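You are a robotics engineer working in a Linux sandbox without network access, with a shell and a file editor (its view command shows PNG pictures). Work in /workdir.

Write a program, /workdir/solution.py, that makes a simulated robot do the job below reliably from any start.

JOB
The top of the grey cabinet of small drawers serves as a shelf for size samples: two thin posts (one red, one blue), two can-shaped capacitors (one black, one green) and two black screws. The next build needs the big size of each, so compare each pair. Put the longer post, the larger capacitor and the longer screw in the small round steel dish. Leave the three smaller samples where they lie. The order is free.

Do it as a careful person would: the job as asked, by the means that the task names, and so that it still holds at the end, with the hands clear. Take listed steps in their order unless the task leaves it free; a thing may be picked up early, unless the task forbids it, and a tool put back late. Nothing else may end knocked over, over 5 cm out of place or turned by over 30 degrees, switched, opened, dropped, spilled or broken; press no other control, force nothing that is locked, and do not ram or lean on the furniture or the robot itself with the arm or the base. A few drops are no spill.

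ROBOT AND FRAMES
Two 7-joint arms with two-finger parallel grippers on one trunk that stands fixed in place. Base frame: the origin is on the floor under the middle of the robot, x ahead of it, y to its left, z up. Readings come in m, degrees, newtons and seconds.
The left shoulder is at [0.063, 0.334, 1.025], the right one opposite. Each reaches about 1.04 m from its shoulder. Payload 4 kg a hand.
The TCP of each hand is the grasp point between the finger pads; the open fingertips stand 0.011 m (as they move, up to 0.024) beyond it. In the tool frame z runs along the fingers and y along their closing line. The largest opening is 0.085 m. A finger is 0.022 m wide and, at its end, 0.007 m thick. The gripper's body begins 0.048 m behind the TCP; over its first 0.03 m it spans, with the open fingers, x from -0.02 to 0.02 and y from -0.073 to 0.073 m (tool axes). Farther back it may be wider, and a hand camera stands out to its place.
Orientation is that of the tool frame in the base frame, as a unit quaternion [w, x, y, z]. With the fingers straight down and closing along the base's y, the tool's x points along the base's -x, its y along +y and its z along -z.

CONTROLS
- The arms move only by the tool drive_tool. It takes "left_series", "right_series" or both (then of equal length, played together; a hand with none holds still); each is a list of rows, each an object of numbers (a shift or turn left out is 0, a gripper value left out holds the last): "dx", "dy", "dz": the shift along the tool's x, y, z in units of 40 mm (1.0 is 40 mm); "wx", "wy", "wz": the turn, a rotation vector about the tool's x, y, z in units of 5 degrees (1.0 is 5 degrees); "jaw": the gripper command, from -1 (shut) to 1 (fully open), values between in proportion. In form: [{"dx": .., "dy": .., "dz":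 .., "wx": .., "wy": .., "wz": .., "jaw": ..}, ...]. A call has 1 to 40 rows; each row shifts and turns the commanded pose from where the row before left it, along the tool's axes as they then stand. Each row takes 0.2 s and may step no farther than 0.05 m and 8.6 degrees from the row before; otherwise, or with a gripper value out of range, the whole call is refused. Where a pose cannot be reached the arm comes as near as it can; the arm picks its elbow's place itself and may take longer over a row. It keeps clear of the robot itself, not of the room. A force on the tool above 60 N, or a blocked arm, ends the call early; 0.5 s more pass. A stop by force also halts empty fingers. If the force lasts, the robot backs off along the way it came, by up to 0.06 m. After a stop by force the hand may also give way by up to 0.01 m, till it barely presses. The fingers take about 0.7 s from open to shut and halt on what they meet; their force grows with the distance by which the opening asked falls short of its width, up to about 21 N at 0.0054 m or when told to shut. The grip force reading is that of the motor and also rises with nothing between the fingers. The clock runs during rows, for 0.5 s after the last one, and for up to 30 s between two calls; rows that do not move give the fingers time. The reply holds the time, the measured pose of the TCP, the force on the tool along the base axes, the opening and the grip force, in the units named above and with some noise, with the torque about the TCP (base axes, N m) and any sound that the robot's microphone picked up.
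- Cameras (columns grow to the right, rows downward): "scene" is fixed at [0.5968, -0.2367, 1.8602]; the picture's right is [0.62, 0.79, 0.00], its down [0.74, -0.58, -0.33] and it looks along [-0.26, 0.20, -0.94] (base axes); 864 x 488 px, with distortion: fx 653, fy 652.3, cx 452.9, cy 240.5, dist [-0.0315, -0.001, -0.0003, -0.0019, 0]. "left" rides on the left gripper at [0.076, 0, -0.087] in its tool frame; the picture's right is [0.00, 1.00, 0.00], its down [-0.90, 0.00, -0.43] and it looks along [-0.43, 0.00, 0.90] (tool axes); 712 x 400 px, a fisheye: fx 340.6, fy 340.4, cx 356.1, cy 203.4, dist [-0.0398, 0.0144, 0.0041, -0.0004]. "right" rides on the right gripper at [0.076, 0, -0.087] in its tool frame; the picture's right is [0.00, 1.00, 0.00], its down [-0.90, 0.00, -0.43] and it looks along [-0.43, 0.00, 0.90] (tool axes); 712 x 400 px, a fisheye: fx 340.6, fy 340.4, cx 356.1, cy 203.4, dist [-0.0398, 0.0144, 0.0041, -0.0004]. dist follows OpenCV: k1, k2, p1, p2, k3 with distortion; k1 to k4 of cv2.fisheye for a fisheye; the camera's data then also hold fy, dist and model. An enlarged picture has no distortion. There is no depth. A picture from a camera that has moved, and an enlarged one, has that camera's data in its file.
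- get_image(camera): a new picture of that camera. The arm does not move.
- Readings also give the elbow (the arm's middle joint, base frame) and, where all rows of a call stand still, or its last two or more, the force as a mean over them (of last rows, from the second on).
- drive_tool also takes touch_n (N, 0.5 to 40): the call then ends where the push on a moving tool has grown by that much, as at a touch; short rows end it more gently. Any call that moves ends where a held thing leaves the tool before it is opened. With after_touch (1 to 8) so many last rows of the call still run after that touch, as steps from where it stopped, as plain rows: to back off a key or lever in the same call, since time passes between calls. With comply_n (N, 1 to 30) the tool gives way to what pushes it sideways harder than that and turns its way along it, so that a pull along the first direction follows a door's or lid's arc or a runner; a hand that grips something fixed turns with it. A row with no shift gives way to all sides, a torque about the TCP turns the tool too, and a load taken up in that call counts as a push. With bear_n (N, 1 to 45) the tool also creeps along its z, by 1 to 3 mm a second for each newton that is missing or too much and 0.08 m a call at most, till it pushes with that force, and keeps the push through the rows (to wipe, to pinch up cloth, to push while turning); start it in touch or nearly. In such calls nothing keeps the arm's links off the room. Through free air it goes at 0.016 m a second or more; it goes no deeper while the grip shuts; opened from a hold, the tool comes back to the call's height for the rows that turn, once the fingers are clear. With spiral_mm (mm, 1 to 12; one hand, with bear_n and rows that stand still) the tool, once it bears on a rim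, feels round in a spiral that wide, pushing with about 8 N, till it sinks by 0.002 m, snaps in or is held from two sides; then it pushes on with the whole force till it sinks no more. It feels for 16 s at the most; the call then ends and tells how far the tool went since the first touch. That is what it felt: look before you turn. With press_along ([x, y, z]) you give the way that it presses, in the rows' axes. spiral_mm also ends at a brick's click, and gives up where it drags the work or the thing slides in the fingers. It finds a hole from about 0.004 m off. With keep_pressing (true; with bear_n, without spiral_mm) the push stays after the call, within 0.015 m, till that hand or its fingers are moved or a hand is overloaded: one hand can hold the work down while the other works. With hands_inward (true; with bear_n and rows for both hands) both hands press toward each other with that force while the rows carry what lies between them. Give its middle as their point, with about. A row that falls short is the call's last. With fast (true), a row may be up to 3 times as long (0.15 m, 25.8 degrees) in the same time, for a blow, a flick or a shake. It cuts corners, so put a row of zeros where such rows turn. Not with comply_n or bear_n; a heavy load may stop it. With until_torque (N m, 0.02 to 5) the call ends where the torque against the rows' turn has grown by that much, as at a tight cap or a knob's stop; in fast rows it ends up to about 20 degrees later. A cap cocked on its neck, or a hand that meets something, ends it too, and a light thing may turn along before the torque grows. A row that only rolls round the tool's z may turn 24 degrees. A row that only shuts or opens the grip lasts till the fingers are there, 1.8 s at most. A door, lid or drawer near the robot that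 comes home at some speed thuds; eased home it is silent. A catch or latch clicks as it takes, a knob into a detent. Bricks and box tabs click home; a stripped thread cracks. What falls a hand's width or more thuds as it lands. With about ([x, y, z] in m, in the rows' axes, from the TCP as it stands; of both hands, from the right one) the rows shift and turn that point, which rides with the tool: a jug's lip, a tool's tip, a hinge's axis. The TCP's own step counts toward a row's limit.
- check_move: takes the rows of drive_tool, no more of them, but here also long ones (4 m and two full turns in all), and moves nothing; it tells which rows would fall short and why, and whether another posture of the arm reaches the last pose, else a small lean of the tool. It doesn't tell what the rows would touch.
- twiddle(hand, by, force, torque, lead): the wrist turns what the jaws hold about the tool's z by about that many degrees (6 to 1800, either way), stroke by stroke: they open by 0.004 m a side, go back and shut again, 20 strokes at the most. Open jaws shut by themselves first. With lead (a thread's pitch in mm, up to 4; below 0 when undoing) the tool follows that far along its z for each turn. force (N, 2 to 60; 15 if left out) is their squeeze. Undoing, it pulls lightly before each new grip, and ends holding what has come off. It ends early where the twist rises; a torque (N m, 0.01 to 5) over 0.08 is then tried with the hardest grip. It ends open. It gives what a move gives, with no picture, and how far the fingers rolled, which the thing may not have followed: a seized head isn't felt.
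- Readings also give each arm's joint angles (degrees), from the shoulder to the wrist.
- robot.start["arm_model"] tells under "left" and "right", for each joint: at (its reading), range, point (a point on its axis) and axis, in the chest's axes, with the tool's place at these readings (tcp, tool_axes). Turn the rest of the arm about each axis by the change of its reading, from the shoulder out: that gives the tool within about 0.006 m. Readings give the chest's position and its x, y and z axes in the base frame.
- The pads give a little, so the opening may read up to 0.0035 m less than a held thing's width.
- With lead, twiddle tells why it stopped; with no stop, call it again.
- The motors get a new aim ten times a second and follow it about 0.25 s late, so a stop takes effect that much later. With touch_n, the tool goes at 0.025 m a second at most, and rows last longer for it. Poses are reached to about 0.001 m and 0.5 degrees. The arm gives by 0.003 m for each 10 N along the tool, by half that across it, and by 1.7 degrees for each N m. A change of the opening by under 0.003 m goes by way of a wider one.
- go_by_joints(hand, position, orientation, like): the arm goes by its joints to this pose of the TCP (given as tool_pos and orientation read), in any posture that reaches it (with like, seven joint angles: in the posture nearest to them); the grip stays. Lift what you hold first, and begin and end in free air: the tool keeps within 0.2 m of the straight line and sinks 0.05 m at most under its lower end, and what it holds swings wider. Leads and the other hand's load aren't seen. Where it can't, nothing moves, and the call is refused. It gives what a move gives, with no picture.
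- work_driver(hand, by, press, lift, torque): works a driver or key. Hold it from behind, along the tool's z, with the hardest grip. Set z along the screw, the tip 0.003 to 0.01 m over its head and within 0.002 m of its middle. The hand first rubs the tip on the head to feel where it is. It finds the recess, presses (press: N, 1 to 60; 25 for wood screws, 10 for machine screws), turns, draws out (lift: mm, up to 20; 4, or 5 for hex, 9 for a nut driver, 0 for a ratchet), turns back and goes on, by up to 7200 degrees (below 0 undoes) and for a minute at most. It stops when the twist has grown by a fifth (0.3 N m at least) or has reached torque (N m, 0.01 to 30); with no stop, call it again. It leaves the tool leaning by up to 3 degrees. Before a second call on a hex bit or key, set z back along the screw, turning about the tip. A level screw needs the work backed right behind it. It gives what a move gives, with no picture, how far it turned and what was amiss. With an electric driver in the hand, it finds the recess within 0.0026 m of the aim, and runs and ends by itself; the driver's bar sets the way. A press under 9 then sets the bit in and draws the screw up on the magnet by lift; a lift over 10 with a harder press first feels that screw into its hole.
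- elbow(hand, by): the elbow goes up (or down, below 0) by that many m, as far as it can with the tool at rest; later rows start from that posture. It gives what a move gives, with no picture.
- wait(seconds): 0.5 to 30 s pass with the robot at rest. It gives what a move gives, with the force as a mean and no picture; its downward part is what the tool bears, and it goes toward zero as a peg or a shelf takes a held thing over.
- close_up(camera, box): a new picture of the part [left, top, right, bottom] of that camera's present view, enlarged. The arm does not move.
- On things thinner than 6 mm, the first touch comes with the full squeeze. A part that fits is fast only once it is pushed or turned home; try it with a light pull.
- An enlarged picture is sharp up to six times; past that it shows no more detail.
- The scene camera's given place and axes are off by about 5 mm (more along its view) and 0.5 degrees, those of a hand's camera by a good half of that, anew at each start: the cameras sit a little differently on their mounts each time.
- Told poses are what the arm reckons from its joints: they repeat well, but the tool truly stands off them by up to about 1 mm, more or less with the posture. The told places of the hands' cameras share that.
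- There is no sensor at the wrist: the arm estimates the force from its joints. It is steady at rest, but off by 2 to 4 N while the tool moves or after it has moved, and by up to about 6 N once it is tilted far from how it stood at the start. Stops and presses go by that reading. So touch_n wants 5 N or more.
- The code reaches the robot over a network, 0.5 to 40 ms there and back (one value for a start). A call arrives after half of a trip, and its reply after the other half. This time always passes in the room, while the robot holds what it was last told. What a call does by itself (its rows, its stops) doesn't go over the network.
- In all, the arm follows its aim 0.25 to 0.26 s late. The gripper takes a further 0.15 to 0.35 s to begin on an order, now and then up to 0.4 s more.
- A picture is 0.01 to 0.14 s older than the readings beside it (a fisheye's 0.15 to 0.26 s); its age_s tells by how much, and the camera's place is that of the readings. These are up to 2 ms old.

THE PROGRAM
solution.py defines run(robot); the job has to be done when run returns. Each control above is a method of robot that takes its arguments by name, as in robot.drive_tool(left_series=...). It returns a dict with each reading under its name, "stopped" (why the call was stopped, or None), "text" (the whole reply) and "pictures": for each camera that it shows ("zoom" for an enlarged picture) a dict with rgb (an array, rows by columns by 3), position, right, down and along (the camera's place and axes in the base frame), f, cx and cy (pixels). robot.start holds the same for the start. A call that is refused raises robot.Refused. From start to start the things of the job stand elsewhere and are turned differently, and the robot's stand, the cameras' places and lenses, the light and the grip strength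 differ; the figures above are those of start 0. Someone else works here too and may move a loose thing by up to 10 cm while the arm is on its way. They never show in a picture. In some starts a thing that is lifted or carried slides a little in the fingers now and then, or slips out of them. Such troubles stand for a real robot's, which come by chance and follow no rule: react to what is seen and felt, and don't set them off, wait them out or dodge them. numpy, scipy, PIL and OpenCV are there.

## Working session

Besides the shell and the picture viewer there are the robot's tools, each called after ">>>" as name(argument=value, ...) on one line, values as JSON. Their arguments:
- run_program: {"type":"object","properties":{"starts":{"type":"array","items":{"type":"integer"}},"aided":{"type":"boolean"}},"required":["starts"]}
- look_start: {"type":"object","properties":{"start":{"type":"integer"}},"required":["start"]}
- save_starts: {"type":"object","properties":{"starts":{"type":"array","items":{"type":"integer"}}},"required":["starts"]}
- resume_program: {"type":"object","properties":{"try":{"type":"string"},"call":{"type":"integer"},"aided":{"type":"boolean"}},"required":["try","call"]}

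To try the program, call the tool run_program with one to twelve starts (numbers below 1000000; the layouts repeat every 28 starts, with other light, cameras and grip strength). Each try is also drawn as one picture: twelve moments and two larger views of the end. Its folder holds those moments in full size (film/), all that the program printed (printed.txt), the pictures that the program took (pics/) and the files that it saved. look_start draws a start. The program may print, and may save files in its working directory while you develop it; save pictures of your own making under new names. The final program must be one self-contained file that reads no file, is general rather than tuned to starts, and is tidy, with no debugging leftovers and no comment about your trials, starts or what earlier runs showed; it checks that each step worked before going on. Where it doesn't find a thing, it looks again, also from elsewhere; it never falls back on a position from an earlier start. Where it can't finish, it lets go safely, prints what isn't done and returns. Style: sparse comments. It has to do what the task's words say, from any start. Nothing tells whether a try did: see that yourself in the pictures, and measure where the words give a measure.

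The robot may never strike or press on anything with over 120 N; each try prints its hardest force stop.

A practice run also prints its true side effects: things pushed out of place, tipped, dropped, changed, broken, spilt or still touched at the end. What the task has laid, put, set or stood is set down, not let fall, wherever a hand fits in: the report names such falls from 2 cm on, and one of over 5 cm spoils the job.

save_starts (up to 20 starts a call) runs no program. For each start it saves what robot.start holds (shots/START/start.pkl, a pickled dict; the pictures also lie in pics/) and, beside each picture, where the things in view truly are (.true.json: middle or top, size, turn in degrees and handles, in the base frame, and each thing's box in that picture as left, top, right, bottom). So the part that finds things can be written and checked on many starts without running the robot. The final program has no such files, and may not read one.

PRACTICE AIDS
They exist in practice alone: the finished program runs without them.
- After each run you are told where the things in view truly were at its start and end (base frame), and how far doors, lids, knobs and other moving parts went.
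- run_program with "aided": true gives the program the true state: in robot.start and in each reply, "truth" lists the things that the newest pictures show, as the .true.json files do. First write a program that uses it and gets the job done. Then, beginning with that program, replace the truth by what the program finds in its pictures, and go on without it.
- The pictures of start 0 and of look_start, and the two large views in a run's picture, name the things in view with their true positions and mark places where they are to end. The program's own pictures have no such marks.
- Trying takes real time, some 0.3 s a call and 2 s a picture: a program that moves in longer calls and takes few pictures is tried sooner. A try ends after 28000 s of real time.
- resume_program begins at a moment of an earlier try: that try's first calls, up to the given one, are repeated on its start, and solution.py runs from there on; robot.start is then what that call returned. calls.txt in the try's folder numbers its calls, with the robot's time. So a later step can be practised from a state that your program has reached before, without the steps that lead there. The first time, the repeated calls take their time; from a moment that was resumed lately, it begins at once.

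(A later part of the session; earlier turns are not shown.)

View /workdir/v/m.png

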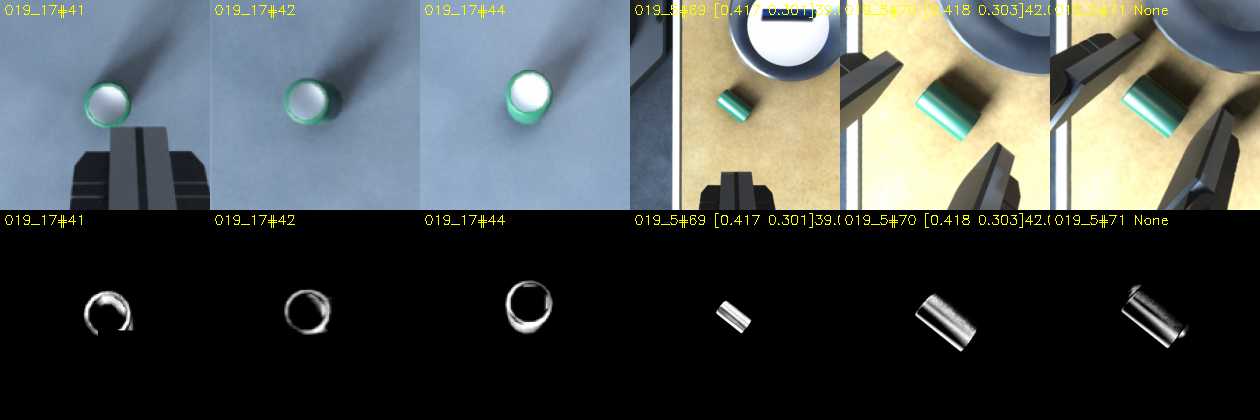

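```bash
cd /workdir; ls; cat p1_head.py
```

```text
aided_exp.py
base.py
bench.py
brief.sh
build.sh
clean.py
dbg.py
dev_tail.py
drop_tail.py
ed.py
ends.py
exp_tail.py
fake.py
looks.py
mont.py
motion.py
moves.py
old_clean.py
p1_head.py
p2_vision.py
p3_arm.py
p4_job.py
pics
runs
shots
showdata.py
solution.py
start0
stats.py
t_cal.py
t_close.py
t_col.py
t_dish0.py
t_screw.py
t_start.py
t_surv.py
tab.py
v
"""Put the bigger sample of each pair from the cabinet's top into the steel dish."""
from contextlib import suppress
from dataclasses import dataclass
from functools import cached_property
from itertools import combinations, product

import cv2
import numpy as np
from scipy.spatial.transform import Rotation

TIP = 0.0244        # shut fingertips beyond the TCP
STROKE = 0.085
PAD = 0.011         # half the width of a finger
FINGER = 0.007      # its thickness at the end
UP = np.array([0.0, 0.0, 1.0])
# Body, wrist and camera as balls (x, y, z, radius) in the tool's axes, from the shut fingertips.
BALLS = np.array([[0, 0, -0.135, 0.042], [0, 0, -0.18, 0.048], [0, 0, -0.24, 0.05], [0, 0, -0.31, 0.065],
                  [0.072, -0.012, -0.128, 0.028], [0.072, 0.012, -0.128, 0.028]])
# In the order of work: how far from the dish's middle each is laid, so that the fingers fit beside the others.
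LANES = {'post': -0.012, 'screw': 0.012, 'capacitor': 0.0}


class Trouble(Exception):
    pass


# ---------------------------------------------------------------- geometry

def heading(v):
    return np.degrees(np.arctan2(v[1], v[0]))


def unit(deg):
    return np.array([np.cos(np.radians(deg)), np.sin(np.radians(deg))])


def basis(deg):
    return np.array([unit(deg), unit(deg + 90)])


def wrap(deg, span=360.0):
    return (deg + span / 2) % span - span / 2


def apart(a, b):
    return np.linalg.norm(np.asarray(a)[..., :2] - np.asarray(b)[..., :2], axis=-1)


def square(xy, z, half):
    return np.array([[xy[0] + i * half, xy[1] + j * half, z] for i, j in product((-1, 0, 1), repeat=2)])


def box_distance(points, low, high):
    out = np.maximum(low - points, points - high)
    return np.linalg.norm(np.maximum(out, 0), axis=-1) + np.minimum(out.max(-1), 0)


def vertices(box):
    return np.array(list(product(*box.T)))


def tilt(lean):
    return Rotation.from_rotvec(np.radians([-lean[1], lean[0], 0.0])).as_matrix()


def axes(pose):
    """A pose is: fingertip x, y, z, heading of the camera's side, lean of the wrist toward x and y."""
    c, s = unit(pose[3])
    return tilt(pose[4:]) @ np.array([[c, s, 0], [s, -c, 0], [0, 0, -1.0]])


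def lowest(pose):
    """The middle of the pads' lowest edge."""
    x = axes(pose)[:, 0]
    return pose[:3] - np.sign(x[2]) * PAD * x


def shifted(pose, xy):
    return pose + [xy[0], xy[1], 0, 0, 0, 0]


def raised(pose, dz):
    return pose + [0, 0, dz, 0, 0, 0]


def backed(pose, dz):
    """The pose drawn back along the fingers until it stands that much higher."""
    z = axes(pose)[:, 2]
    return pose + [*(dz * z / z[2]), 0, 0, 0]


def at_height(pose, z):
    return raised(pose, z - pose[2])


def shortfall(gap):
    """How far the fingertips fall back as they open."""
    return 0.057 - np.sqrt(0.057**2 - (gap / 2 - 0.005)**2)


def hand_boxes(gap, inner=None):
    """Pads, fingers and links as (low, high) from the shut fingertips; with inner, all they sweep in closing to it."""
    g, i = gap / 2, (gap if inner is None else inner) / 2
    right = np.array([((-PAD, i, -0.04), (PAD, g + FINGER, 0)),
                      ((-0.007, i, -0.04), (0.007, g + 0.0135, -0.003)),
                      ((-0.011, i, -0.06), (0.011, g + 0.02, -0.03)),
                      ((-0.014, i, -0.09), (0.014, g + 0.045, -0.045)),
                      ((-0.02, 0.002, -0.11), (0.02, 0.073, -0.065))]) - [0, 0, shortfall(gap)]
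    return np.concatenate([right, np.sort(right * [1, -1, 1], axis=1)])


def hand_balls(pose, gap):
    """The whole hand as balls in the base frame: middles and radii."""
    edges = [list(product(x, y, np.linspace(*z, 9))) for x, y, z in hand_boxes(gap).transpose(0, 2, 1)]
    points = np.concatenate([BALLS[:, :3], *edges])
    return pose[:3] + points @ axes(pose).T, np.pad(BALLS[:, 3], (0, len(points) - len(BALLS)))


@dataclass(eq=False)
class Sample:
    colour: str
    length: float
    width: float
    xy: np.ndarray
    angle: float
    place: str = 'shelf'
    name: str = 'sample'

    def spine(self):
        return self.xy + np.outer(np.linspace(-0.5, 0.5, 13) * (self.length - self.width / 2), unit(self.angle))

    def distance(self, xy):
        half = np.array([self.length, self.width]) / 2
        return box_distance((xy - self.xy) @ basis(self.angle).T, -half, half)


@dataclass
class Shelf:
    """The cabinet's top; its own axes run across and along it."""
    xy: np.ndarray
    half: np.ndarray
    angle: float
    z: float

    def local(self, xy):
        return (xy - self.xy) @ basis(self.angle).T

    def world(self, across, along):
        return self.xy + np.array([across, along]) @ basis(self.angle)

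    def inset(self, xy):
        return -box_distance(self.local(xy), -self.half, self.half)

    def distance(self, points, bench):
        p, half = np.column_stack([self.local(points[:, :2]), points[:, 2]]), self.half
        handles = box_distance(p, [-half[0] - 0.016, -half[1], bench + 0.03], [*half, self.z])
        return np.minimum(handles, box_distance(p, [*-half, 0.0], [*half, self.z]))


@dataclass
class Dish:
    xy: np.ndarray
    radius: float
    rim: float


@dataclass
class Grip:
    pose: np.ndarray
    lean: float
    width: float
    gap: float
    room: float = 0.0

    def lag(self, gap):
        """How much higher the fingertips stand at that opening than when shut."""
        return shortfall(gap) * np.cos(np.radians(self.lean))


@dataclass
class Load:
    """What a hand holds: the pose in which it was taken, and its middle in the tool's axes."""
    arm: object
    pose: np.ndarray
    middle: np.ndarray
```

```bash
cd /workdir; cat p2_vision.py
```

```text
# ---------------------------------------------------------------- vision

def project(pic, points):
    d = np.asarray(points, float) - pic['position']
    x, y, z = d @ pic['right'], d @ pic['down'], d @ pic['along']
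    if pic.get('model') == 'fisheye':
        r = np.maximum(np.hypot(x, y), 1e-9)
        t = np.arctan2(r, z)
        gain = t * np.polyval([*pic['dist'][::-1], 1], t * t) / r
        x, y = x * gain, y * gain
    else:
        x, y = x / np.maximum(z, 1e-4), y / np.maximum(z, 1e-4)
        if pic.get('model') == 'radial':
            k1, k2, p1, p2, k3 = pic['dist']
            q = np.minimum(x * x + y * y, 2.0)
            gain = np.polyval([k3, k2, k1, 1], q)
            x, y = (x * gain + 2 * p1 * x * y + p2 * (q + 2 * x * x),
                    y * gain + 2 * p2 * x * y + p1 * (q + 2 * y * y))
    return np.stack([pic['cx'] + pic['f'] * x, pic['cy'] + pic.get('fy', pic['f']) * y], -1) - 0.5


def resample(image, pixels, border=cv2.BORDER_REPLICATE):
    return cv2.remap(image, np.clip(pixels, -9, 9999).astype(np.float32), None, cv2.INTER_LINEAR, borderMode=border)


def ramp(x, low, high):
    return np.clip((x - low) / (high - low), 0, 1)


class TopView:
    """A picture laid out to scale on a level plane; columns run along x, rows along y."""

    def __init__(self, pic, xy, z, half, res):
        self.eye, self.z, self.res = pic['position'], z, res
        self.origin = np.asarray(xy[:2]) - half
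        steps = np.arange(int(2 * half / res) + 1) * res
        self.grid = self.origin + np.stack(np.meshgrid(steps, steps), -1)
        pixels = project(pic, np.dstack([self.grid, np.full(self.grid.shape[:2], z)]))
        self.rgb = resample(cv2.GaussianBlur(pic['rgb'], (0, 0), 0.7), pixels)
        free = pic.get('free', np.full(pic['rgb'].shape[:2], 255, np.uint8))
        self.seen = resample(free, pixels, cv2.BORDER_CONSTANT) > 250
        self.log = np.log(self.rgb.astype(np.float32) + 10)

    def disc(self, diameter):
        n = int(diameter / self.res) | 1
        return cv2.getStructuringElement(cv2.MORPH_ELLIPSE, (n, n))

    def square(self, side):
        return np.ones([int(side / self.res) | 1] * 2, np.uint8)

    def at(self, image, xy):
        return resample(image.astype(np.float32), (xy - self.origin) / self.res, cv2.BORDER_CONSTANT)

    def ray(self, xy):
        d = np.append(xy, self.z) - self.eye
        return self.eye, d / np.linalg.norm(d)

    def wood(self):
        """How much each pixel looks like the bench, which is yellow or glares white, from 0 to 1."""
        yellow = np.minimum(self.log[..., 0], self.log[..., 1] + 0.1) - self.log[..., 2]
        glare = cv2.morphologyEx(ramp(self.rgb[..., :2].min(-1), 215.0, 240.0), cv2.MORPH_OPEN, self.square(0.02))
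        return ramp(cv2.GaussianBlur(yellow + 0.3 * glare, (0, 0), 1.0), -0.05, 0.35)

    @cached_property
    def tints(self):
        r, g, b = self.log.transpose(2, 0, 1)
        cast = cv2.morphologyEx(cv2.GaussianBlur(b - r, (0, 0), 1.5), cv2.MORPH_OPEN, self.square(0.014))
        vivid = ramp(np.ptp(self.rgb, axis=-1).astype(np.float32), 16, 32)
        return {'red': vivid * ramp(np.minimum(r - g - np.maximum(g - b, 0), r - b), 0.1, 0.35),
                'green': vivid * ramp(np.minimum(g - r - 0.15, g - b + 0.1), 0.08, 0.28),
                'blue': vivid * ramp(np.min([b - r - cast, b - r - 0.25, 1.5 * (b - g)], 0), 0.15, 0.4)}

    def evidence(self, colour, widest=0.008, contrast=0.2):
        """How much each pixel looks like a sample of that colour, from 0 to 1."""
        light = self.log.max(-1)
        if colour in self.tints:
            tint, smooth = self.tints[colour], cv2.GaussianBlur(light, (0, 0), 1.5)
            glint = ramp(light - cv2.morphologyEx(smooth, cv2.MORPH_OPEN, self.square(0.007)), 0.25, 0.5)
            return np.maximum(tint, glint * cv2.dilate(tint, self.disc(0.005))) * self.seen
        light = light + np.maximum(self.log[..., 0] - self.log[..., 2], 0)   # shadows on wood stay yellow
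        smooth = cv2.GaussianBlur(light, (0, 0), 1.5)
        tint = cv2.GaussianBlur(np.max(list(self.tints.values()), 0), (0, 0), 2.0)
        matt = cv2.morphologyEx(light, cv2.MORPH_OPEN, self.disc(0.0027))
        dark = (cv2.morphologyEx(smooth, cv2.MORPH_CLOSE, self.disc(widest)) - matt) * self.seen
        deepest = np.maximum(cv2.dilate(cv2.GaussianBlur(dark, (0, 0), 1.0), self.square(widest / 2)),
                             1.3 * cv2.dilate(tint, self.square(0.009)))
        return ramp(dark - contrast, 0, 0.2) * ramp(dark / np.maximum(deepest, 0.1), 0.45, 0.7) * ramp(-tint, -0.4, -0.1)


def meet(ray_a, ray_b):
    """Where two rays come nearest, and by how much they miss."""
    (p, u), (q, v) = ray_a, ray_b
    s, t = np.linalg.lstsq(np.column_stack([u, -v]), q - p, rcond=None)[0]
    a, b = p + s * u, q + t * v
    return (a + b) / 2, np.linalg.norm(a - b) if min(s, t) > 0 and u @ v < 0.99 else np.inf


def blobs(view, mask, colour):
    count, labels, stats, _ = cv2.connectedComponentsWithStats(mask.astype(np.uint8))
    for k in range(1, count):
        if 1.5e-5 < stats[k, cv2.CC_STAT_AREA] * view.res**2 < 1e-3:
            points = view.grid[labels == k]
            angle = heading(np.linalg.eigh(np.cov(points.T))[1][:, 1])
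            low, high = np.percentile(points @ basis(angle).T, [0.5, 99.5], axis=0)
            length = high[0] - low[0] + view.res
            yield Sample(colour, length, len(points) * view.res**2 / length, (low + high) / 2 @ basis(angle), angle)


def coloured_on_grey(view):
    for colour in ('red', 'green', 'blue'):
        for s in blobs(view, view.evidence(colour) > 0.4, colour):
            ring = s.xy + (s.length / 2 + 0.008) * unit(np.arange(0, 360, 10)).T[None]
            around = view.at(view.log, ring)[0]
            around = around[view.at(view.seen, ring)[0] > 0.9]
            if s.length < 0.06 and len(around) > 18:
                middle = np.median(around, 0)
                if -0.15 < middle[2] - middle[0] < 0.7 and np.mean(np.abs(around - middle).max(1) < 0.2) > 0.7:
                    yield s


def locate_samples(pics, bench):
    """A point among the coloured samples, by crossing the views; None if no two agree."""
    views = [TopView(pic, (0.55, 0.0), bench + 0.25, 0.6, 0.0012) for pic in pics]
    rays = [(s.colour, view.ray(s.xy)) for view in views for s in coloured_on_grey(view)]
    found = [meet(a, b) for (c, a), (d, b) in combinations(rays, 2) if c == d]
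    found = [p for p, miss in found if miss < 0.025 and p[2] > bench + 0.08]
    groups = [[q for q in found if abs(q[2] - p[2]) < 0.025 and apart(p, q) < 0.35] for p in found]
    return np.median(max(groups, key=len), 0) if groups else None


def outline(pic, seed, z):
    """The rectangle of the even surface round the seed; None if its four sides do not show."""
    view = TopView(pic, seed, z, 0.36, 0.001)
    even = np.log(cv2.medianBlur(view.rgb, 35).astype(np.float32) + 10)
    ways, radii = unit(np.arange(0, 360, 0.5)).T, np.arange(0.02, 0.36, 0.001)
    fan = seed[:2] + ways[:, None] * radii[:, None]
    rays = view.at(even, fan)
    jump = np.abs(rays[:, 4:] - rays[:, :-4]).max(-1)
    first = np.minimum((jump > 0.09).argmax(1), jump.shape[1] - 8)
    hit = first + np.array([row[k:k + 8].argmax() for row, k in zip(jump, first)]) + 2
    points = (ways * radii[hit, None])[(first > 0) & (view.at(view.seen, fan)[np.arange(len(hit)), hit + 1] > 0.9)]
    fits = []
    for angle in np.arange(-45, 45, 0.5):
        sides, counts = [], []
        for d in (points @ np.vstack([basis(angle), -basis(angle)]).T).T:
            votes = np.convolve(np.histogram(d, 360, (0, 0.36))[0], [1, 2, 2, 2, 1], 'same') / 2
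            sides.append((votes.argmax() + 0.5) / 1000)
            counts.append(votes.max())
        fits.append((sum(counts), min(counts), angle, np.array(sides)))
    _, weakest, angle, sides = max(fits, key=lambda fit: fit[0])
    half = (sides[:2] + sides[2:]) / 2
    if weakest < 12 or not 0.04 < half[0] < half[1]:
        return None
    return Shelf(seed[:2] + (sides[:2] - sides[2:]) / 2 @ basis(angle), half, angle, z)


def measure_pairs(view, shelf):
    """The posts, screws and capacitors, each pair as (smaller, bigger); None unless all six show."""
    inside = shelf.inset(view.grid) > 0.009
    masks = {c: (view.evidence(c) > 0.4) & inside for c in ('red', 'green', 'blue')}
    coloured = cv2.dilate(np.any(list(masks.values()), 0).astype(np.uint8), view.disc(0.008)) > 0
    masks['black'] = (view.evidence('black', 0.016) > 0.5) & inside & ~coloured
    found = {}
    for colour, mask in masks.items():
        mask = cv2.morphologyEx(mask.astype(np.uint8), cv2.MORPH_CLOSE, view.disc(0.0045))
        found[colour] = [s for s in blobs(view, mask, colour) if s.width > 0.002 and s.length > 0.006]
    shadows = [s for s in found['black'] if any(c.distance(s.xy) < 0.009 for c in found['green'])]
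    if len(found['black']) > 3:
        found['black'] = [s for s in found['black'] if s not in shadows]
    if [len(found[c]) for c in masks] != [1, 1, 1, 3]:
        return None
    black = sorted(found['black'], key=lambda s: s.width)
    pairs = {'post': found['red'] + found['blue'], 'screw': black[:2], 'capacitor': black[2:] + found['green']}
    return {name: sorted(pair, key=lambda s: s.length * (s.width**2 if name == 'capacitor' else 1))
            for name, pair in pairs.items()}


def find_sample(view, sample, allowed, contrast=0.2):
    """Middle and angle of a bar of the sample's colour and size; None if there is none."""
    mark = (view.evidence(sample.colour, sample.width + 0.006, contrast) * allowed).astype(np.float32)
    half = np.array([sample.length, sample.width]) / 2
    n = int((half[0] + 0.006) / view.res)
    cells = np.stack(np.meshgrid(*[np.arange(-n, n + 1) * view.res] * 2), -1)
    angles, scores = np.arange(0, 180, 7.5), []
    for angle in angles:
        out = box_distance(cells @ basis(angle).T, -half, half)
        body, ring = out < 0, (out > 0.001) & (out < 0.004)
        scores.append(cv2.filter2D(mark, -1, body / body.sum() - ring / ring.sum()))
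    score, best = np.max(scores, 0), np.argmax(scores, 0)
    for _ in range(8):
        peak = np.unravel_index(score.argmax(), score.shape)
        if score[peak] < 0.4:
            break
        for bridge in (0.004, 0.001, 0.016):
            fit = fit_bar(view, mark, view.grid[peak], angles[best[peak]], half, bridge)
            if fit:
                return fit
        score[apart(view.grid, view.grid[peak]) < half[0]] = 0
    return None


def fit_bar(view, mark, xy, angle, half, bridge):
    """The bar's middle and angle if it has the right length, with breaks as long as the bridge filled in."""
    u = np.arange(-half[0] - 0.012, half[0] + 0.012, 0.00025)
    v = np.arange(-half[1] - 0.0015, half[1] + 0.0016, 0.00025)
    cells = np.stack(np.meshgrid(u, v), -1)
    for _ in range(3):
        patch = view.at(mark, xy + cells @ basis(angle))
        solid = (patch.sum(0) * 0.00025 > 0.6 * half[1]).astype(np.uint8)[None]
        runs = cv2.connectedComponents(cv2.morphologyEx(solid, cv2.MORPH_CLOSE, np.ones((1, int(bridge / 0.00025) | 1))))[1][0]
        if not runs.any():
            return None
        run = runs == np.bincount(runs)[1:].argmax() + 1
        if run.sum() < 12:
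            return None
        weight = patch[:, run].sum(0) + 1e-6
        slope, offset = np.polyfit(u[run], v @ patch[:, run] / weight, 1, w=np.sqrt(weight))
        middle = u[run].mean()
        xy = xy + np.array([middle, offset + slope * middle]) @ basis(angle)
        angle += np.degrees(np.arctan(slope))
    length, slant = np.ptp(u[run]), apart(xy, view.eye) / (view.eye[2] - view.z)
    ends = xy + np.outer((-1, 1), unit(angle)) * (length / 2 + 0.0015)
    fits = abs(length - 2 * half[0]) < 0.0025 + 0.25 * half[0] + slant * half[1]
    return (xy, angle) if fits and view.at(view.seen, ends[None]).min() > 0.5 else None


def find_circles(view, radii, count=1):
    """Round, colourless things on the wooden bench, as (middle, radius, share of the rim that fits)."""
    wood = view.wood()
    skip = max(1, int(0.002 / view.res))
    grid, coarse, seen = (a[::skip, ::skip].astype(np.float32) for a in (view.grid, wood, view.seen))
    n = int((max(radii) + 0.006) / (skip * view.res))
    r = np.hypot(*np.meshgrid(*[np.arange(-n, n + 1) * skip * view.res] * 2))

    def mean(ring):
        share, total = (cv2.filter2D(a, -1, ring / ring.sum(), borderType=cv2.BORDER_CONSTANT)
                        for a in (seen, coarse * seen))
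        return total / np.maximum(share, 0.05), share

    scores = []
    for radius in radii:
        (outer, share), (inner, _) = mean(np.abs(r - radius - 0.004) < 0.002), mean(np.abs(r - radius + 0.005) < 0.003)
        scores.append((outer - inner) * ramp(share, 0.15, 0.3))
    score, best = np.max(scores, 0), np.argmax(scores, 0)
    found = []
    for _ in range(count + 3):
        peak = np.unravel_index(score.argmax(), score.shape)
        if score[peak] < 0.35 or len(found) == count:
            break
        found += fit_circle(view, wood, grid[peak], radii[best[peak]])
        score[apart(grid, grid[peak]) < max(radii)] = 0
    return found


def fit_circle(view, wood, xy, radius):
    ways, steps = unit(np.arange(0, 360, 3)).T, np.arange(-0.007, 0.007, 0.00025)
    fan = xy + ways[:, None] * (radius + steps)[:, None]
    whole = view.at(view.seen, fan).min(1) > 0.9
    rise = np.maximum(np.diff(view.at(wood, fan)), 0)
    edge = whole & (rise.sum(1) > 0.35)
    if edge.sum() < 30:
        return []
    points = xy + ways[edge] * (radius + rise[edge]**2 @ steps[1:] / (rise[edge]**2).sum(1))[:, None]
    for scale in (0.003, 0.002, 0.001, 0.001, 0.001, 0.001):
        d = apart(points, xy)
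        weight = 1 / (1 + ((d - radius) / scale)**2)
        slopes = np.column_stack([(points - xy) / d[:, None], np.ones(len(d))])
        step = np.linalg.lstsq(slopes * weight[:, None], (d - radius) * weight, rcond=None)[0]
        xy, radius = xy + step[:2], radius + step[2]
    share = np.sum(np.abs(apart(points, xy) - radius) < 0.0007 + view.res) / whole.sum()
    return [(xy, radius, share)] if share > 0.6 else []


def locate_dish(views):
    """The dish, by crossing the views; None if no two agree."""
    sightings = [(view.ray(xy), radius / (view.eye[2] - view.z), share) for view in views
                 for xy, radius, share in find_circles(view, np.arange(0.03, 0.052, 0.003), 3)]
    found = []
    for (a, size_a, share_a), (b, size_b, share_b) in combinations(sightings, 2):
        point, miss = meet(a, b)
        radii = size_a * (a[0][2] - point[2]), size_b * (b[0][2] - point[2])
        if miss < 0.03 and abs(radii[0] - radii[1]) < 0.004 and abs(point[2] - views[0].z) < 0.15:
            found.append((share_a + share_b - 10 * miss, Dish(point[:2], np.mean(radii), point[2])))
    return max(found, key=lambda f: f[0])[1] if found else None


def fingertip_offset(pic, tip, tool):
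    """Where the shut fingertips show less where they should, in the tool's axes; None if unclear."""
    res, middle, half, seam = 0.0001, 220, 57, 7
    steps = np.arange(-middle, middle) * res
    face = tip + PAD * tool[:, 0] + steps[None, :, None] * tool[:, 1] + steps[:, None, None] * tool[:, 2]
    light = np.log(resample(cv2.GaussianBlur(pic['rgb'], (0, 0), 1.2), project(pic, face)).astype(np.float32) + 10)
    across, along = (cv2.Sobel(light, cv2.CV_32F, *order) / 8 for order in ((1, 0), (0, 1)))
    sides = cv2.blur(np.minimum(np.abs(cv2.blur(across, (1, 30))).max(-1), 0.03), (5, 100))
    end = cv2.blur(np.minimum(np.abs(cv2.blur(along, (30, 1))).max(-1), 0.03), (2 * half, 5))
    at = middle + np.arange(-105, 106)
    scores = end[np.ix_(at, at)] + sum(sides[np.ix_(at - 55, at + y)] for y in (-half, -seam, seam, half)) / 2
    row, column = np.unravel_index(scores.argmax(), scores.shape)
    offset = np.array([0, steps[at[column]], steps[at[row]]])
    sight = tool.T @ (face[middle, middle] - pic['position'])
    return offset - sight * (offset @ sight) / (sight @ sight) if scores.max() > 0.025 else None


def free_of_hand(pic, tip, tool, gap):
    free = np.full(pic['rgb'].shape[:2], 255, np.uint8)
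    for box in hand_boxes(gap):
        pixels = project(pic, tip + vertices(box + [[-0.001], [0.001]]) @ tool.T)
        cv2.fillConvexPoly(free, cv2.convexHull(np.clip(pixels, -9999, 9999).astype(np.int32)), 0)
    return free
```

```bash
cd /workdir; cat p3_arm.py
```

```text
# ---------------------------------------------------------------- arms

class Arm:
    def __init__(self, robot, side):
        self.robot, self.side = robot, side
        start = robot.start
        model = start['arm_model'][side]
        joints = np.array(model['point'])
        self.shoulder = np.array(start['chest position']) + joints[1] @ np.array(start['chest axes'])
        self.upper = np.linalg.norm(joints[3] - joints[1])
        self.fore = np.linalg.norm(joints[5] - joints[3])
        self.hand = np.linalg.norm(model['tcp'] - joints[5]) + TIP
        self.tangled = False
        self.read(start)
        self.home, self.posture = self.at, [float(v) for v in start[side + '_joint angles']]
        self.lens = start['pictures'][side]
        self.mount = {k: self.axes.T @ self.lens[k] for k in ('right', 'down', 'along')}
        self.eye = self.axes.T @ (self.lens['position'] - self.at[:3])
        self.offset = None

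    def read(self, reply):
        w, x, y, z = reply[self.side + '_orientation']
        self.axes = Rotation.from_quat([x, y, z, w]).as_matrix()
        back = -self.axes[:, 2]
        lean = unit(heading(back)) * np.degrees(np.arccos(np.clip(back[2], -1, 1)))
        tip = reply[self.side + '_tool_pos'] - TIP * back
        self.at = self.unwound(np.array([*tip, heading(tilt(lean).T @ self.axes[:, 0]), *lean]))
        self.gap = reply[self.side + '_grip_width']
        self.tangled |= abs(reply[self.side + '_joint angles'][2]) > 80

    @property
    def holding(self):
        return self.gap > 0.0012

    def twist(self, pose):
        return wrap(pose[3] - heading(pose[:2] - self.shoulder[:2]))

    def unwound(self, pose):
        return np.array([*pose[:3], heading(pose[:2] - self.shoulder[:2]) + self.twist(pose), *pose[4:]])

    def stance(self, xy, z, yaw, lean):
        """The pose with the lowest edge of the pads at (xy, z); with a positive lean the camera is on top."""
        pose = np.array([xy[0], xy[1], z, yaw, *(-unit(yaw) * lean)])
        pose[:3] += np.sign(lean) * PAD * axes(pose)[:, 0]
        return self.unwound(pose)

    def reaches(self, pose):
        """Whether the pose lies within the joints' ranges with the elbow up."""
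        z = axes(pose)[:, 2]
        span = pose[:3] - self.hand * z - self.shoulder
        d = np.linalg.norm(span)
        if not 0.31 < d < self.upper + self.fore - 0.012 or abs(self.twist(pose)) > 140:
            return False
        along = (self.upper**2 - self.fore**2 + d * d) / (2 * d)
        side = UP - span * span[2] / d**2
        elbow = span / d * along + side / np.linalg.norm(side) * np.sqrt(self.upper**2 - along**2)
        return (span - elbow) @ z / self.fore > np.cos(np.radians(112))

    def drawn_in(self, pose):
        """The pose, set upright and moved toward the shoulder as far as it takes to bring it within reach."""
        change = np.array([*(0.12 * unit(heading(self.shoulder - pose[:3]))), 0, 0, *-pose[4:]])
        return next(filter(self.reaches, np.linspace(pose, pose + change, 11)), pose)

    def rows(self, way, step):
        rows, here = [], self.at
        for goal in way:
            n = int(max(np.linalg.norm(goal[:3] - here[:3]) / step, np.linalg.norm(goal[3:] - here[3:]) / 7)) + 1
            line = np.linspace(here, goal, n + 1)
            for a, b in zip(line, line[1:]):
                old, new = axes(a), axes(b)
                shift = old.T @ (b[:3] - a[:3] - TIP * (new[:, 2] - old[:, 2])) / 0.04
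                turn = Rotation.from_matrix(old.T @ new).as_rotvec(degrees=True) / 5
                rows.append(dict(zip(('dx', 'dy', 'dz', 'wx', 'wy', 'wz'), map(float, (*shift, *turn)))))
            here = goal
        return rows

    def move(self, *way, step=0.035, gap=None, **options):
        """Go through the poses in straight lines; returns why it was stopped, if it was."""
        rows, held = self.rows(way, step), self.holding
        if gap is not None:
            rows = rows or [{}]
            rows[0]['jaw'] = float(np.clip(2 * gap / STROKE - 1, -1, 1))
        if way:
            rows += [{}, {}]
        for k in range(0, len(rows), 40):
            reply = self.robot.drive_tool(**{self.side + '_series': rows[k:k + 40]}, **options)
            self.read(reply)
            if 'out of reach' in reply['text']:
                self.tangled = True
                raise Trouble(f'the {self.side} arm fell short of its aim')
            if reply['stopped'] and 'left the tool' in reply['stopped'] and not held:   # late word of an earlier loss
                return self.move(*way, step=step, gap=gap, **options)
            if reply['stopped']:
                return reply['stopped']
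        return None

    def swing(self, pose):
        """Go by the joints, in free air, into the posture most like that of the start."""
        tool = axes(pose)
        x, y, z, w = map(float, Rotation.from_matrix(tool).as_quat())
        self.tangled = False
        self.read(self.robot.go_by_joints(hand=self.side, position=(pose[:3] - TIP * tool[:, 2]).tolist(),
                                          orientation=[w, x, y, z], like=self.posture))

    def rise(self, dz):
        return self.move(raised(self.at, dz), step=0.01)

    def back_off(self, dz):
        return self.move(raised(self.at, 0.002), backed(raised(self.at, 0.002), dz - 0.002), step=0.01)

    def feel(self, pose):
        """Creep toward the pose; whether something was touched on the way."""
        return bool(self.move(pose, step=0.002, touch_n=5))

    def look(self, points):
        """An enlarged picture of the points, with the hand's own outline marked."""
        camera = dict(self.lens, position=self.at[:3] + self.axes @ self.eye,
                      **{k: self.axes @ v for k, v in self.mount.items()})
        pixels, size = project(camera, points), np.array(self.lens['rgb'].shape[1::-1])
        low = np.clip(pixels.min(0), 0, size - 60)
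        box = [int(v) for v in (*low, *np.clip(pixels.max(0), low + 60, size))]
        pic = dict(self.robot.close_up(camera=self.side, box=box)['pictures']['zoom'])
        if self.offset is not None:
            pic['position'] = pic['position'] - self.axes @ self.offset
        pic['free'] = free_of_hand(pic, self.at[:3], self.axes, self.gap)
        return pic

    def view(self, xy, z, half):
        return TopView(self.look(square(xy, z, half)), xy, z, half, 0.0003 if half < 0.08 else 0.0004)

    def calibrate(self):
        """Correct the hand camera's place by the shut fingertips."""
        if self.offset is None and not self.holding:
            pic = self.look(self.at[:3] + vertices(np.array([[0.0, -0.022, -0.025], [PAD, 0.022, 0.025]])) @ self.axes.T)
            self.offset = fingertip_offset(pic, self.at[:3], self.axes)
```

```bash
cd /workdir; sed -n 1,330p p4_job.py
```

```text
# ---------------------------------------------------------------- the job

class Job:
    def __init__(self, robot):
        self.robot = robot
        self.left, self.right = Arm(robot, 'left'), Arm(robot, 'right')
        self.samples, self.wanted, self.felt = [], [], {}
        self.shelf = self.dish = self.load = None

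    def level(self, place):
        """The height of a surface: as felt, else as seen."""
        floor = self.felt.get('dish', self.dish.rim - 0.35 * self.dish.radius)
        return self.felt.get(place, {'shelf': self.shelf.z, 'dish': floor, 'bench': floor - 0.004}[place])

    @property
    def out(self):
        """The way along the shelf toward the dish."""
        return self.side * unit(self.shelf.angle + 90)

    @property
    def across(self):
        return unit(self.shelf.angle)

    @property
    def yaw(self):
        return heading(-self.out)

    def beyond(self, across, distance):
        """A place past the shelf's end on the side of the dish."""
        return self.shelf.world(across, self.side * (self.shelf.half[1] + distance))

    def others(self, sample):
        return [s for s in self.samples if s is not sample and s.place == sample.place]

    # ---- getting about

    def clearance(self, pose, gap):
        points, radii = hand_balls(pose, gap)
        return np.min(self.shelf.distance(points, self.level('bench')) - radii)

    def travel(self, arm, goal, gap=None, height=0.09):
        """Up, over and down, at least that high above the bench, and over the cabinet if it is in the way."""
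        z = max(arm.at[2], goal[2], self.level('bench') + height)
        room = [self.clearance(p, max(arm.gap, gap or 0)) for p in np.linspace(at_height(arm.at, z), at_height(goal, z), 25)]
        if min(room) < max(0.002, min(room[0], room[-1], 0.018) - 0.002):
            z = max(z, self.shelf.z + 0.06)
        self.drive(arm, at_height(arm.at, z), at_height(goal, z), goal, gap=gap)

    def drive(self, arm, *way, **options):
        stopped = arm.move(*map(arm.drawn_in, way[:-1]), way[-1], **options)
        if stopped and 'left the tool' not in stopped:
            raise Trouble(f'the {arm.side} arm was {stopped}')

    def park(self, arm):
        aside = 0.15 * np.sign(arm.shoulder[1])
        pose = arm.stance(arm.shoulder[:2] + [0.28, aside], self.shelf.z + 0.1, self.yaw if arm is self.main else 0, 0)
        if arm.at[2] < self.level('bench') + 0.025:
            with suppress(Trouble):
                arm.back_off(0.025)
        if arm.tangled:
            clear = shifted(arm.at, 0.12 * unit(heading(pose[:2] - arm.at[:2])))
            with suppress(Trouble):
                self.drive(arm, arm.drawn_in(at_height(clear, self.shelf.z + 0.17)))
            if arm.at[2] < self.shelf.z + 0.08:
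                raise Trouble(f'the {arm.side} arm does not get clear')
            arm.swing(raised(pose, 0.07))
        if np.linalg.norm(pose[:3] - arm.at[:3]) > 0.02:
            self.travel(arm, pose, gap=0)

    def watch(self, arm, xy, z, half, height, aside=0.0):
        """Take the hand to where the square shows ahead of the fingers."""
        for back, inward, lean in product((0.015, 0.04, 0.08, 0.13, 0.2), (0, 0.05, 0.1), (25, 35, 45, 10)):
            spot = xy + (half + back) * self.out + (aside - inward) * self.across
            pose = arm.stance(spot, z + height, self.yaw, lean)
            if arm.reaches(pose) and self.clearance(pose, 0) > 0.012:
                self.travel(arm, pose, gap=None if self.load else 0)
                arm.calibrate()
                return True
        return False

    # ---- finding the shelf, the samples and the dish

    def get_bearings(self):
        pics = list(self.robot.start['pictures'].values())
        for ahead, aside in ((0.08, 0.06), (-0.03, 0.14), (0.14, 0.0), (0.0, 0.0)):
            self.dish = locate_dish([TopView(pic, (0.55, 0.0), 0.75, 0.6, 0.002) for pic in pics])
            seed = locate_samples(pics, self.dish.rim) if self.dish else None
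            if seed is not None:
                self.side = 1 if self.dish.xy[1] > seed[1] else -1
                self.main, self.helper = (self.left, self.right)[::self.side]
                self.shelf = Shelf(seed[:2], np.array([0.15, 0.3]), 0.0, seed[2])
                if self.survey_shelf(seed) and self.survey_dish():
                    return
            for arm in (self.left, self.right):
                goal = shifted(arm.home, (ahead, aside * np.sign(arm.shoulder[1])))
                arm.move(at_height(arm.at, goal[2]), goal, gap=0)
            pics = [self.robot.get_image(camera=c)['pictures'][c] for c in ('scene', 'left', 'right')]
        raise Trouble('the six samples and the dish could not be made out')

    def overview(self, xy, points):
        pose = self.helper.stance(xy - 0.06 * self.across, self.shelf.z + 0.145, self.shelf.angle, 12)
        self.travel(self.helper, pose, gap=0)
        self.helper.calibrate()
        return self.helper.look(points)

    def survey_shelf(self, seed):
        """Outline the shelf, measure the samples from two places and pick the bigger of each pair."""
        self.park(self.main)
        wide = self.overview(seed[:2], square(seed, seed[2], 0.3))
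        shelf = outline(wide, seed, seed[2])
        if not shelf:
            return False
        self.shelf, sightings = shelf, []
        corners = [[*shelf.world(*c), shelf.z] for c in vertices(np.array([-shelf.half - 0.01, shelf.half + 0.01]))]
        for across, along in ((0, 0.05), (0, -0.05), (0.04, 0), (-0.04, 0.1), (-0.04, -0.1)):
            pic = self.overview(shelf.world(across, self.side * along), corners)
            view = TopView(pic, shelf.xy, shelf.z + 0.003, shelf.half[1], 0.0004)
            pairs = measure_pairs(view, shelf)
            if pairs:
                sightings.append([(s, view.ray(s.xy)) for pair in pairs.values() for s in pair])
            if len(sightings) == 2:
                break
        else:
            return False
        z = np.median([meet(a, b)[0][2] - s.width / 2 for (s, a), (_, b) in zip(*sightings)])
        self.shelf = outline(wide, seed, z) or Shelf(shelf.xy, shelf.half, shelf.angle, z)
        for s, (eye, way) in sightings[1]:
            scale = (eye[2] - z - s.width / 2) / (eye[2] - view.z)
            s.xy, s.length, s.width = eye[:2] + scale * (s.xy - eye[:2]), scale * s.length, scale * s.width
        self.samples = [s for s, _ in sightings[1]]
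        self.wanted = [pairs[name][1] for name in LANES]
        for name, (small, big) in pairs.items():
            big.name = name
            print(f'{name}: {big.colour} {1000 * big.length:.0f} mm against {small.colour} {1000 * small.length:.0f} mm')
        self.park(self.helper)
        return True

    def survey_dish(self):
        views = []
        for aside in (0.06, -0.06, 0.0, -0.12):
            if self.watch(self.main, self.dish.xy, self.dish.rim, 0.07, 0.14, aside):
                pic = self.main.look(square(self.dish.xy, self.dish.rim, 0.14))
                views.append(TopView(pic, self.dish.xy, self.dish.rim, 0.16, 0.0007))
            dish = locate_dish(views)
            if dish:
                self.dish = dish
                return True
        return False

    def see_dish(self, half=0.07):
        """Bring the dish's place up to date from where the hand is."""
        dish = self.dish
        view = TopView(self.main.look(square(dish.xy, dish.rim, half)), dish.xy, dish.rim, half, 0.0006)
        found = [xy for xy, radius, _ in find_circles(view, [dish.radius]) if abs(radius - dish.radius) < 0.004]
        if found:
            for s in self.samples:
                if s.place == 'dish':
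                    s.xy = s.xy + found[0] - dish.xy
            dish.xy = found[0]
        return bool(found)

    def over_dish(self):
        """Whether the hand, which hides most of the rim when it is low, still has the dish round it."""
        view = self.main.view(self.dish.xy, self.dish.rim, 0.05)
        inside = view.seen & (apart(view.grid, self.dish.xy) < self.dish.radius - 0.005)
        return np.sum(view.wood() * inside) < 0.3 * inside.sum()

    def find_dish(self):
        for half, height, aside in ((0.06, 0.08, 0), (0.15, 0.16, 0), (0.15, 0.2, -0.08), (0.2, 0.28, 0.06)):
            if self.watch(self.main, self.dish.xy, self.dish.rim, half, height, aside) and self.see_dish(half + 0.04):
                return
        raise Trouble('the dish is not to be seen')

    # ---- finding a sample again

    def allowed(self, view, sample, place):
        """Where in the view the sample may be taken to lie."""
        from_dish = apart(view.grid, self.dish.xy) - self.dish.radius
        if place == 'dish':
            return from_dish < -0.003
        if place == 'bench':
            bench = view.seen & (from_dish > 0) & (self.shelf.inset(view.grid) < 0.002)
            window = view.square(0.01 + 3.5 * sample.width).shape
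            return bench & (cv2.blur((view.wood() - 0.6) * bench, window) > 0)   # bare wood has to lie round it
        alike = [s for s in self.samples if s is not sample and s.colour == sample.colour and s.place == place]
        return np.all([self.shelf.inset(view.grid) > 0.003] + [s.distance(view.grid) > 0.002 for s in alike], 0)

    def sight(self, arm, sample, place, xy, half):
        """Look for the sample from where the hand is; the view if it is there."""
        view = arm.view(xy, self.level(place) + sample.width / 2, half)
        found = find_sample(view, sample, self.allowed(view, sample, place), 0.2 if place == 'shelf' else 0.6)
        if found:
            sample.xy, sample.angle, sample.place = *found, place
        return view if found else None

    def inspect(self, arm, sample, aside=0.0):
        """A close look at the sample's last known place; the view if it is there."""
        place = sample.place
        xy = self.dish.xy if place == 'dish' else sample.xy
        if not self.watch(arm, xy, self.level(place), 0.04, 0.045 if place == 'shelf' else 0.09, aside):
            return None
        if place != 'shelf' and apart(xy, self.dish.xy) < 0.1 and not self.see_dish() and place == 'dish':
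            self.find_dish()
        return self.sight(arm, sample, place, self.dish.xy if place == 'dish' else xy, 0.045 if place == 'dish' else 0.07)

    def search(self, sample):
        """Go over the shelf, the dish and the bench, the likeliest places first."""
        shelf, last, last_place = self.shelf, sample.xy, sample.place
        spots = [('shelf', shelf.world(0, v)) for v in np.linspace(-1, 1, 3) * (shelf.half[1] - 0.08)]
        spots += [('bench', self.beyond(u, d)) for u in (-0.09, 0.07, 0.2) for d in (0.08, 0.24, 0.4)]
        spots += [('bench', shelf.world(-shelf.half[0] - 0.06, self.side * v)) for v in (0.15, 0.0, -0.15)]
        spots += [('dish', self.dish.xy)]
        spots.sort(key=lambda spot: apart(spot[1], last) + 0.5 * abs(self.level(spot[0]) - self.level(last_place)))
        for aside, (place, xy) in product((0.0, -0.07), spots):
            height = 0.1 if place == 'shelf' else 0.28
            if place == 'dish':
                sample.place = place
            elif not (self.watch(self.main, xy, self.level(place), 0.1, height, aside)
                      and self.sight(self.main, sample, place, xy, 0.115)):
                continue
            view = self.inspect(self.main, sample, aside / 2) or self.inspect(self.main, sample, 0.03)
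            if view:
                return view
        sample.xy, sample.place = last, last_place
        raise Trouble(f'the {sample.name} is not to be seen')

    # ---- picking up

    def obstacles(self, sample, view):
        """What lies round the sample, as rows of x, y, z, radius."""
        z, rows = self.level(sample.place), [np.zeros((0, 4))]
        for s in self.others(sample):
            if apart(s.xy, sample.xy) < 0.06 and s.place == 'shelf':
                found = find_sample(view, s, s.distance(view.grid) < 0.006)
                if found and apart(found[0], s.xy) < 0.006:
                    s.xy, s.angle = found
            rows.append(np.column_stack([s.spine(), np.tile([z + s.width / 2, s.width / 2 + 0.0005], (13, 1))]))
        if sample.place == 'bench':
            rim = self.dish.xy + self.dish.radius * unit(np.arange(0, 360, 4)).T
            rows.append(np.column_stack([rim, np.tile([self.dish.rim, 0.001], (len(rim), 1))]))
            clutter = cv2.morphologyEx(((view.wood() < 0.3) & view.seen).astype(np.uint8), cv2.MORPH_OPEN, view.square(0.003))
            points = view.grid[::12, ::12][clutter[::12, ::12] > 0]
            edge = np.percentile(view.grid[view.seen & (view.wood() > 0.5)] @ self.across, 2)   # the bench ends here
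            points = points[(sample.distance(points) > 0.005) & (self.shelf.inset(points) < -0.006)
                            & (apart(points, self.dish.xy) > self.dish.radius + 0.008) & (points @ self.across > edge)]
            rows += [np.column_stack([points, np.tile([z + h, 0.002], (len(points), 1))]) for h in (0.003, 0.015, 0.03)]
        return np.concatenate(rows)

    def grips(self, arm, sample):
        """Ways to take the sample, across it or by its ends, with how awkward each is."""
        z, reach = self.level(sample.place), sample.length / 2 - 0.004
        kinds = [(0, sample.width, margin, along, 4 * (0.02 - margin) / 0.02 + 2 * abs(along) / reach)
                 for margin in (0.02, 0.011, 0.006) for along in np.linspace(-reach, reach, 5)]
        kinds += [(skew, sample.width, 0.02, 0, 4) for skew in (-20, 20)]
        kinds += [(90, sample.length, margin, 0, 7 - 200 * margin) for margin in (0.016, 0.008)]
        for (turn, width, margin, along, cost), flip, lean in product(kinds, (0, 180), (25, 35, 45, 55, 10, -10, -25, -35, -45)):
            yaw = sample.angle + turn + flip
            heel = min(0.006, 0.001 / np.tan(np.radians(abs(lean)))) * np.sign(lean)
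            pose = arm.stance(sample.xy + along * unit(sample.angle) - heel * unit(yaw), z, yaw, lean)
            cost += abs(lean - (10 if turn == 90 else 26)) / 16 + abs(wrap(yaw - self.yaw)) / 60
            grip = Grip(pose, lean, width, width + margin)
            grip.pose = backed(pose, -grip.lag(grip.gap))
            yield cost, grip

    def plan(self, arm, sample, obstacles):
        """The plainest grip that leaves room round the fingers, else the one with the most; None if out of reach."""
        best, least, on_bench = None, np.inf, sample.place == 'bench'
        for cost, grip in sorted(self.grips(arm, sample), key=lambda g: g[0]):
            if cost >= least:
                break
            way = grip.pose, backed(grip.pose, 0.025), raised(backed(grip.pose, 0.025), 0.05 * on_bench)
            if not all(map(arm.reaches, way)) or on_bench and min(self.clearance(p, grip.gap) for p in way) < 0.003:
                continue
            points = (obstacles[:, :3] - grip.pose[:3]) @ axes(grip.pose)
            room = [box_distance(points, *box) for box in hand_boxes(grip.gap, grip.width)]
            room += [np.linalg.norm(points - ball[:3], axis=1) - ball[3] for ball in BALLS]
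            grip.room = np.min(room - obstacles[:, 3], initial=0.004)
            cost += 1000 * (0.004 - grip.room) + 3000 * max(0, 0.0015 - grip.room)
            if cost < least and not (on_bench and grip.room < -0.003):
                best, least = grip, cost
        return best

    def feel_bench(self, sample):
        """Touch the bench on a free spot, to know its height."""
        arm = self.main
        xy = max((self.beyond(u, d) for u in (-0.06, 0.0, 0.06) for d in (0.1, 0.15)),
                 key=lambda xy: min(apart(xy, self.dish.xy) - self.dish.radius, sample.distance(xy)))
        pose = arm.stance(xy, self.level('bench'), self.yaw, 25)
        self.travel(arm, raised(pose, 0.03))
        if not arm.feel(raised(pose, -0.03)):
            raise Trouble('the bench is not to be felt')
        self.felt['bench'] = lowest(arm.at)[2] + 0.0007
        arm.rise(0.03)

    def drift(self, arm, sample):
        """How far the sample now shows from where it was; None if it has been moved."""
        xy, angle = sample.xy, sample.angle
        view = self.sight(arm, sample, sample.place, xy, 0.04)
        if not view:
            return None
        drift = sample.xy - xy
        if apart(view.eye, xy) > 0.7 * (view.eye[2] - view.z):   # a flat view tells only left from right
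            sideways = unit(arm.at[3] + 90)
            drift = sideways * (drift @ sideways)
        sample.xy = xy + drift
        return drift if np.linalg.norm(drift) < 0.008 and abs(wrap(sample.angle - angle, 180)) < 15 else None

    def reach_round(self, arm, sample, grip, checked):
        """Bring the open fingers down on both sides of the sample until they touch; whether all went as planned."""
        on_bench = sample.place == 'bench'
        margin = 0.002 if on_bench else 0.008 if 'shelf' in self.felt else 0.016
        near = backed(raised(grip.pose, margin), 0.025 - margin)
        self.travel(arm, raised(near, 0.05 * on_bench), gap=grip.gap)
        if on_bench and arm.move(near, step=0.005, touch_n=10):
            return False
        drift = self.drift(arm, sample) if checked else np.zeros(2)
        if drift is None:
            return False
        pose = shifted(grip.pose, drift)
        if arm.move(raised(pose, margin), step=0.005, touch_n=10) or not arm.feel(raised(pose, -0.022)):
            return False
        return not checked or self.drift(arm, sample) is not None

    def pick(self, arm, sample, grip, checked):
        """Shut the fingers on the sample and lift it; whether it is held."""
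        if not self.reach_round(arm, sample, grip, checked):
            arm.back_off(0.025)
            return False
```

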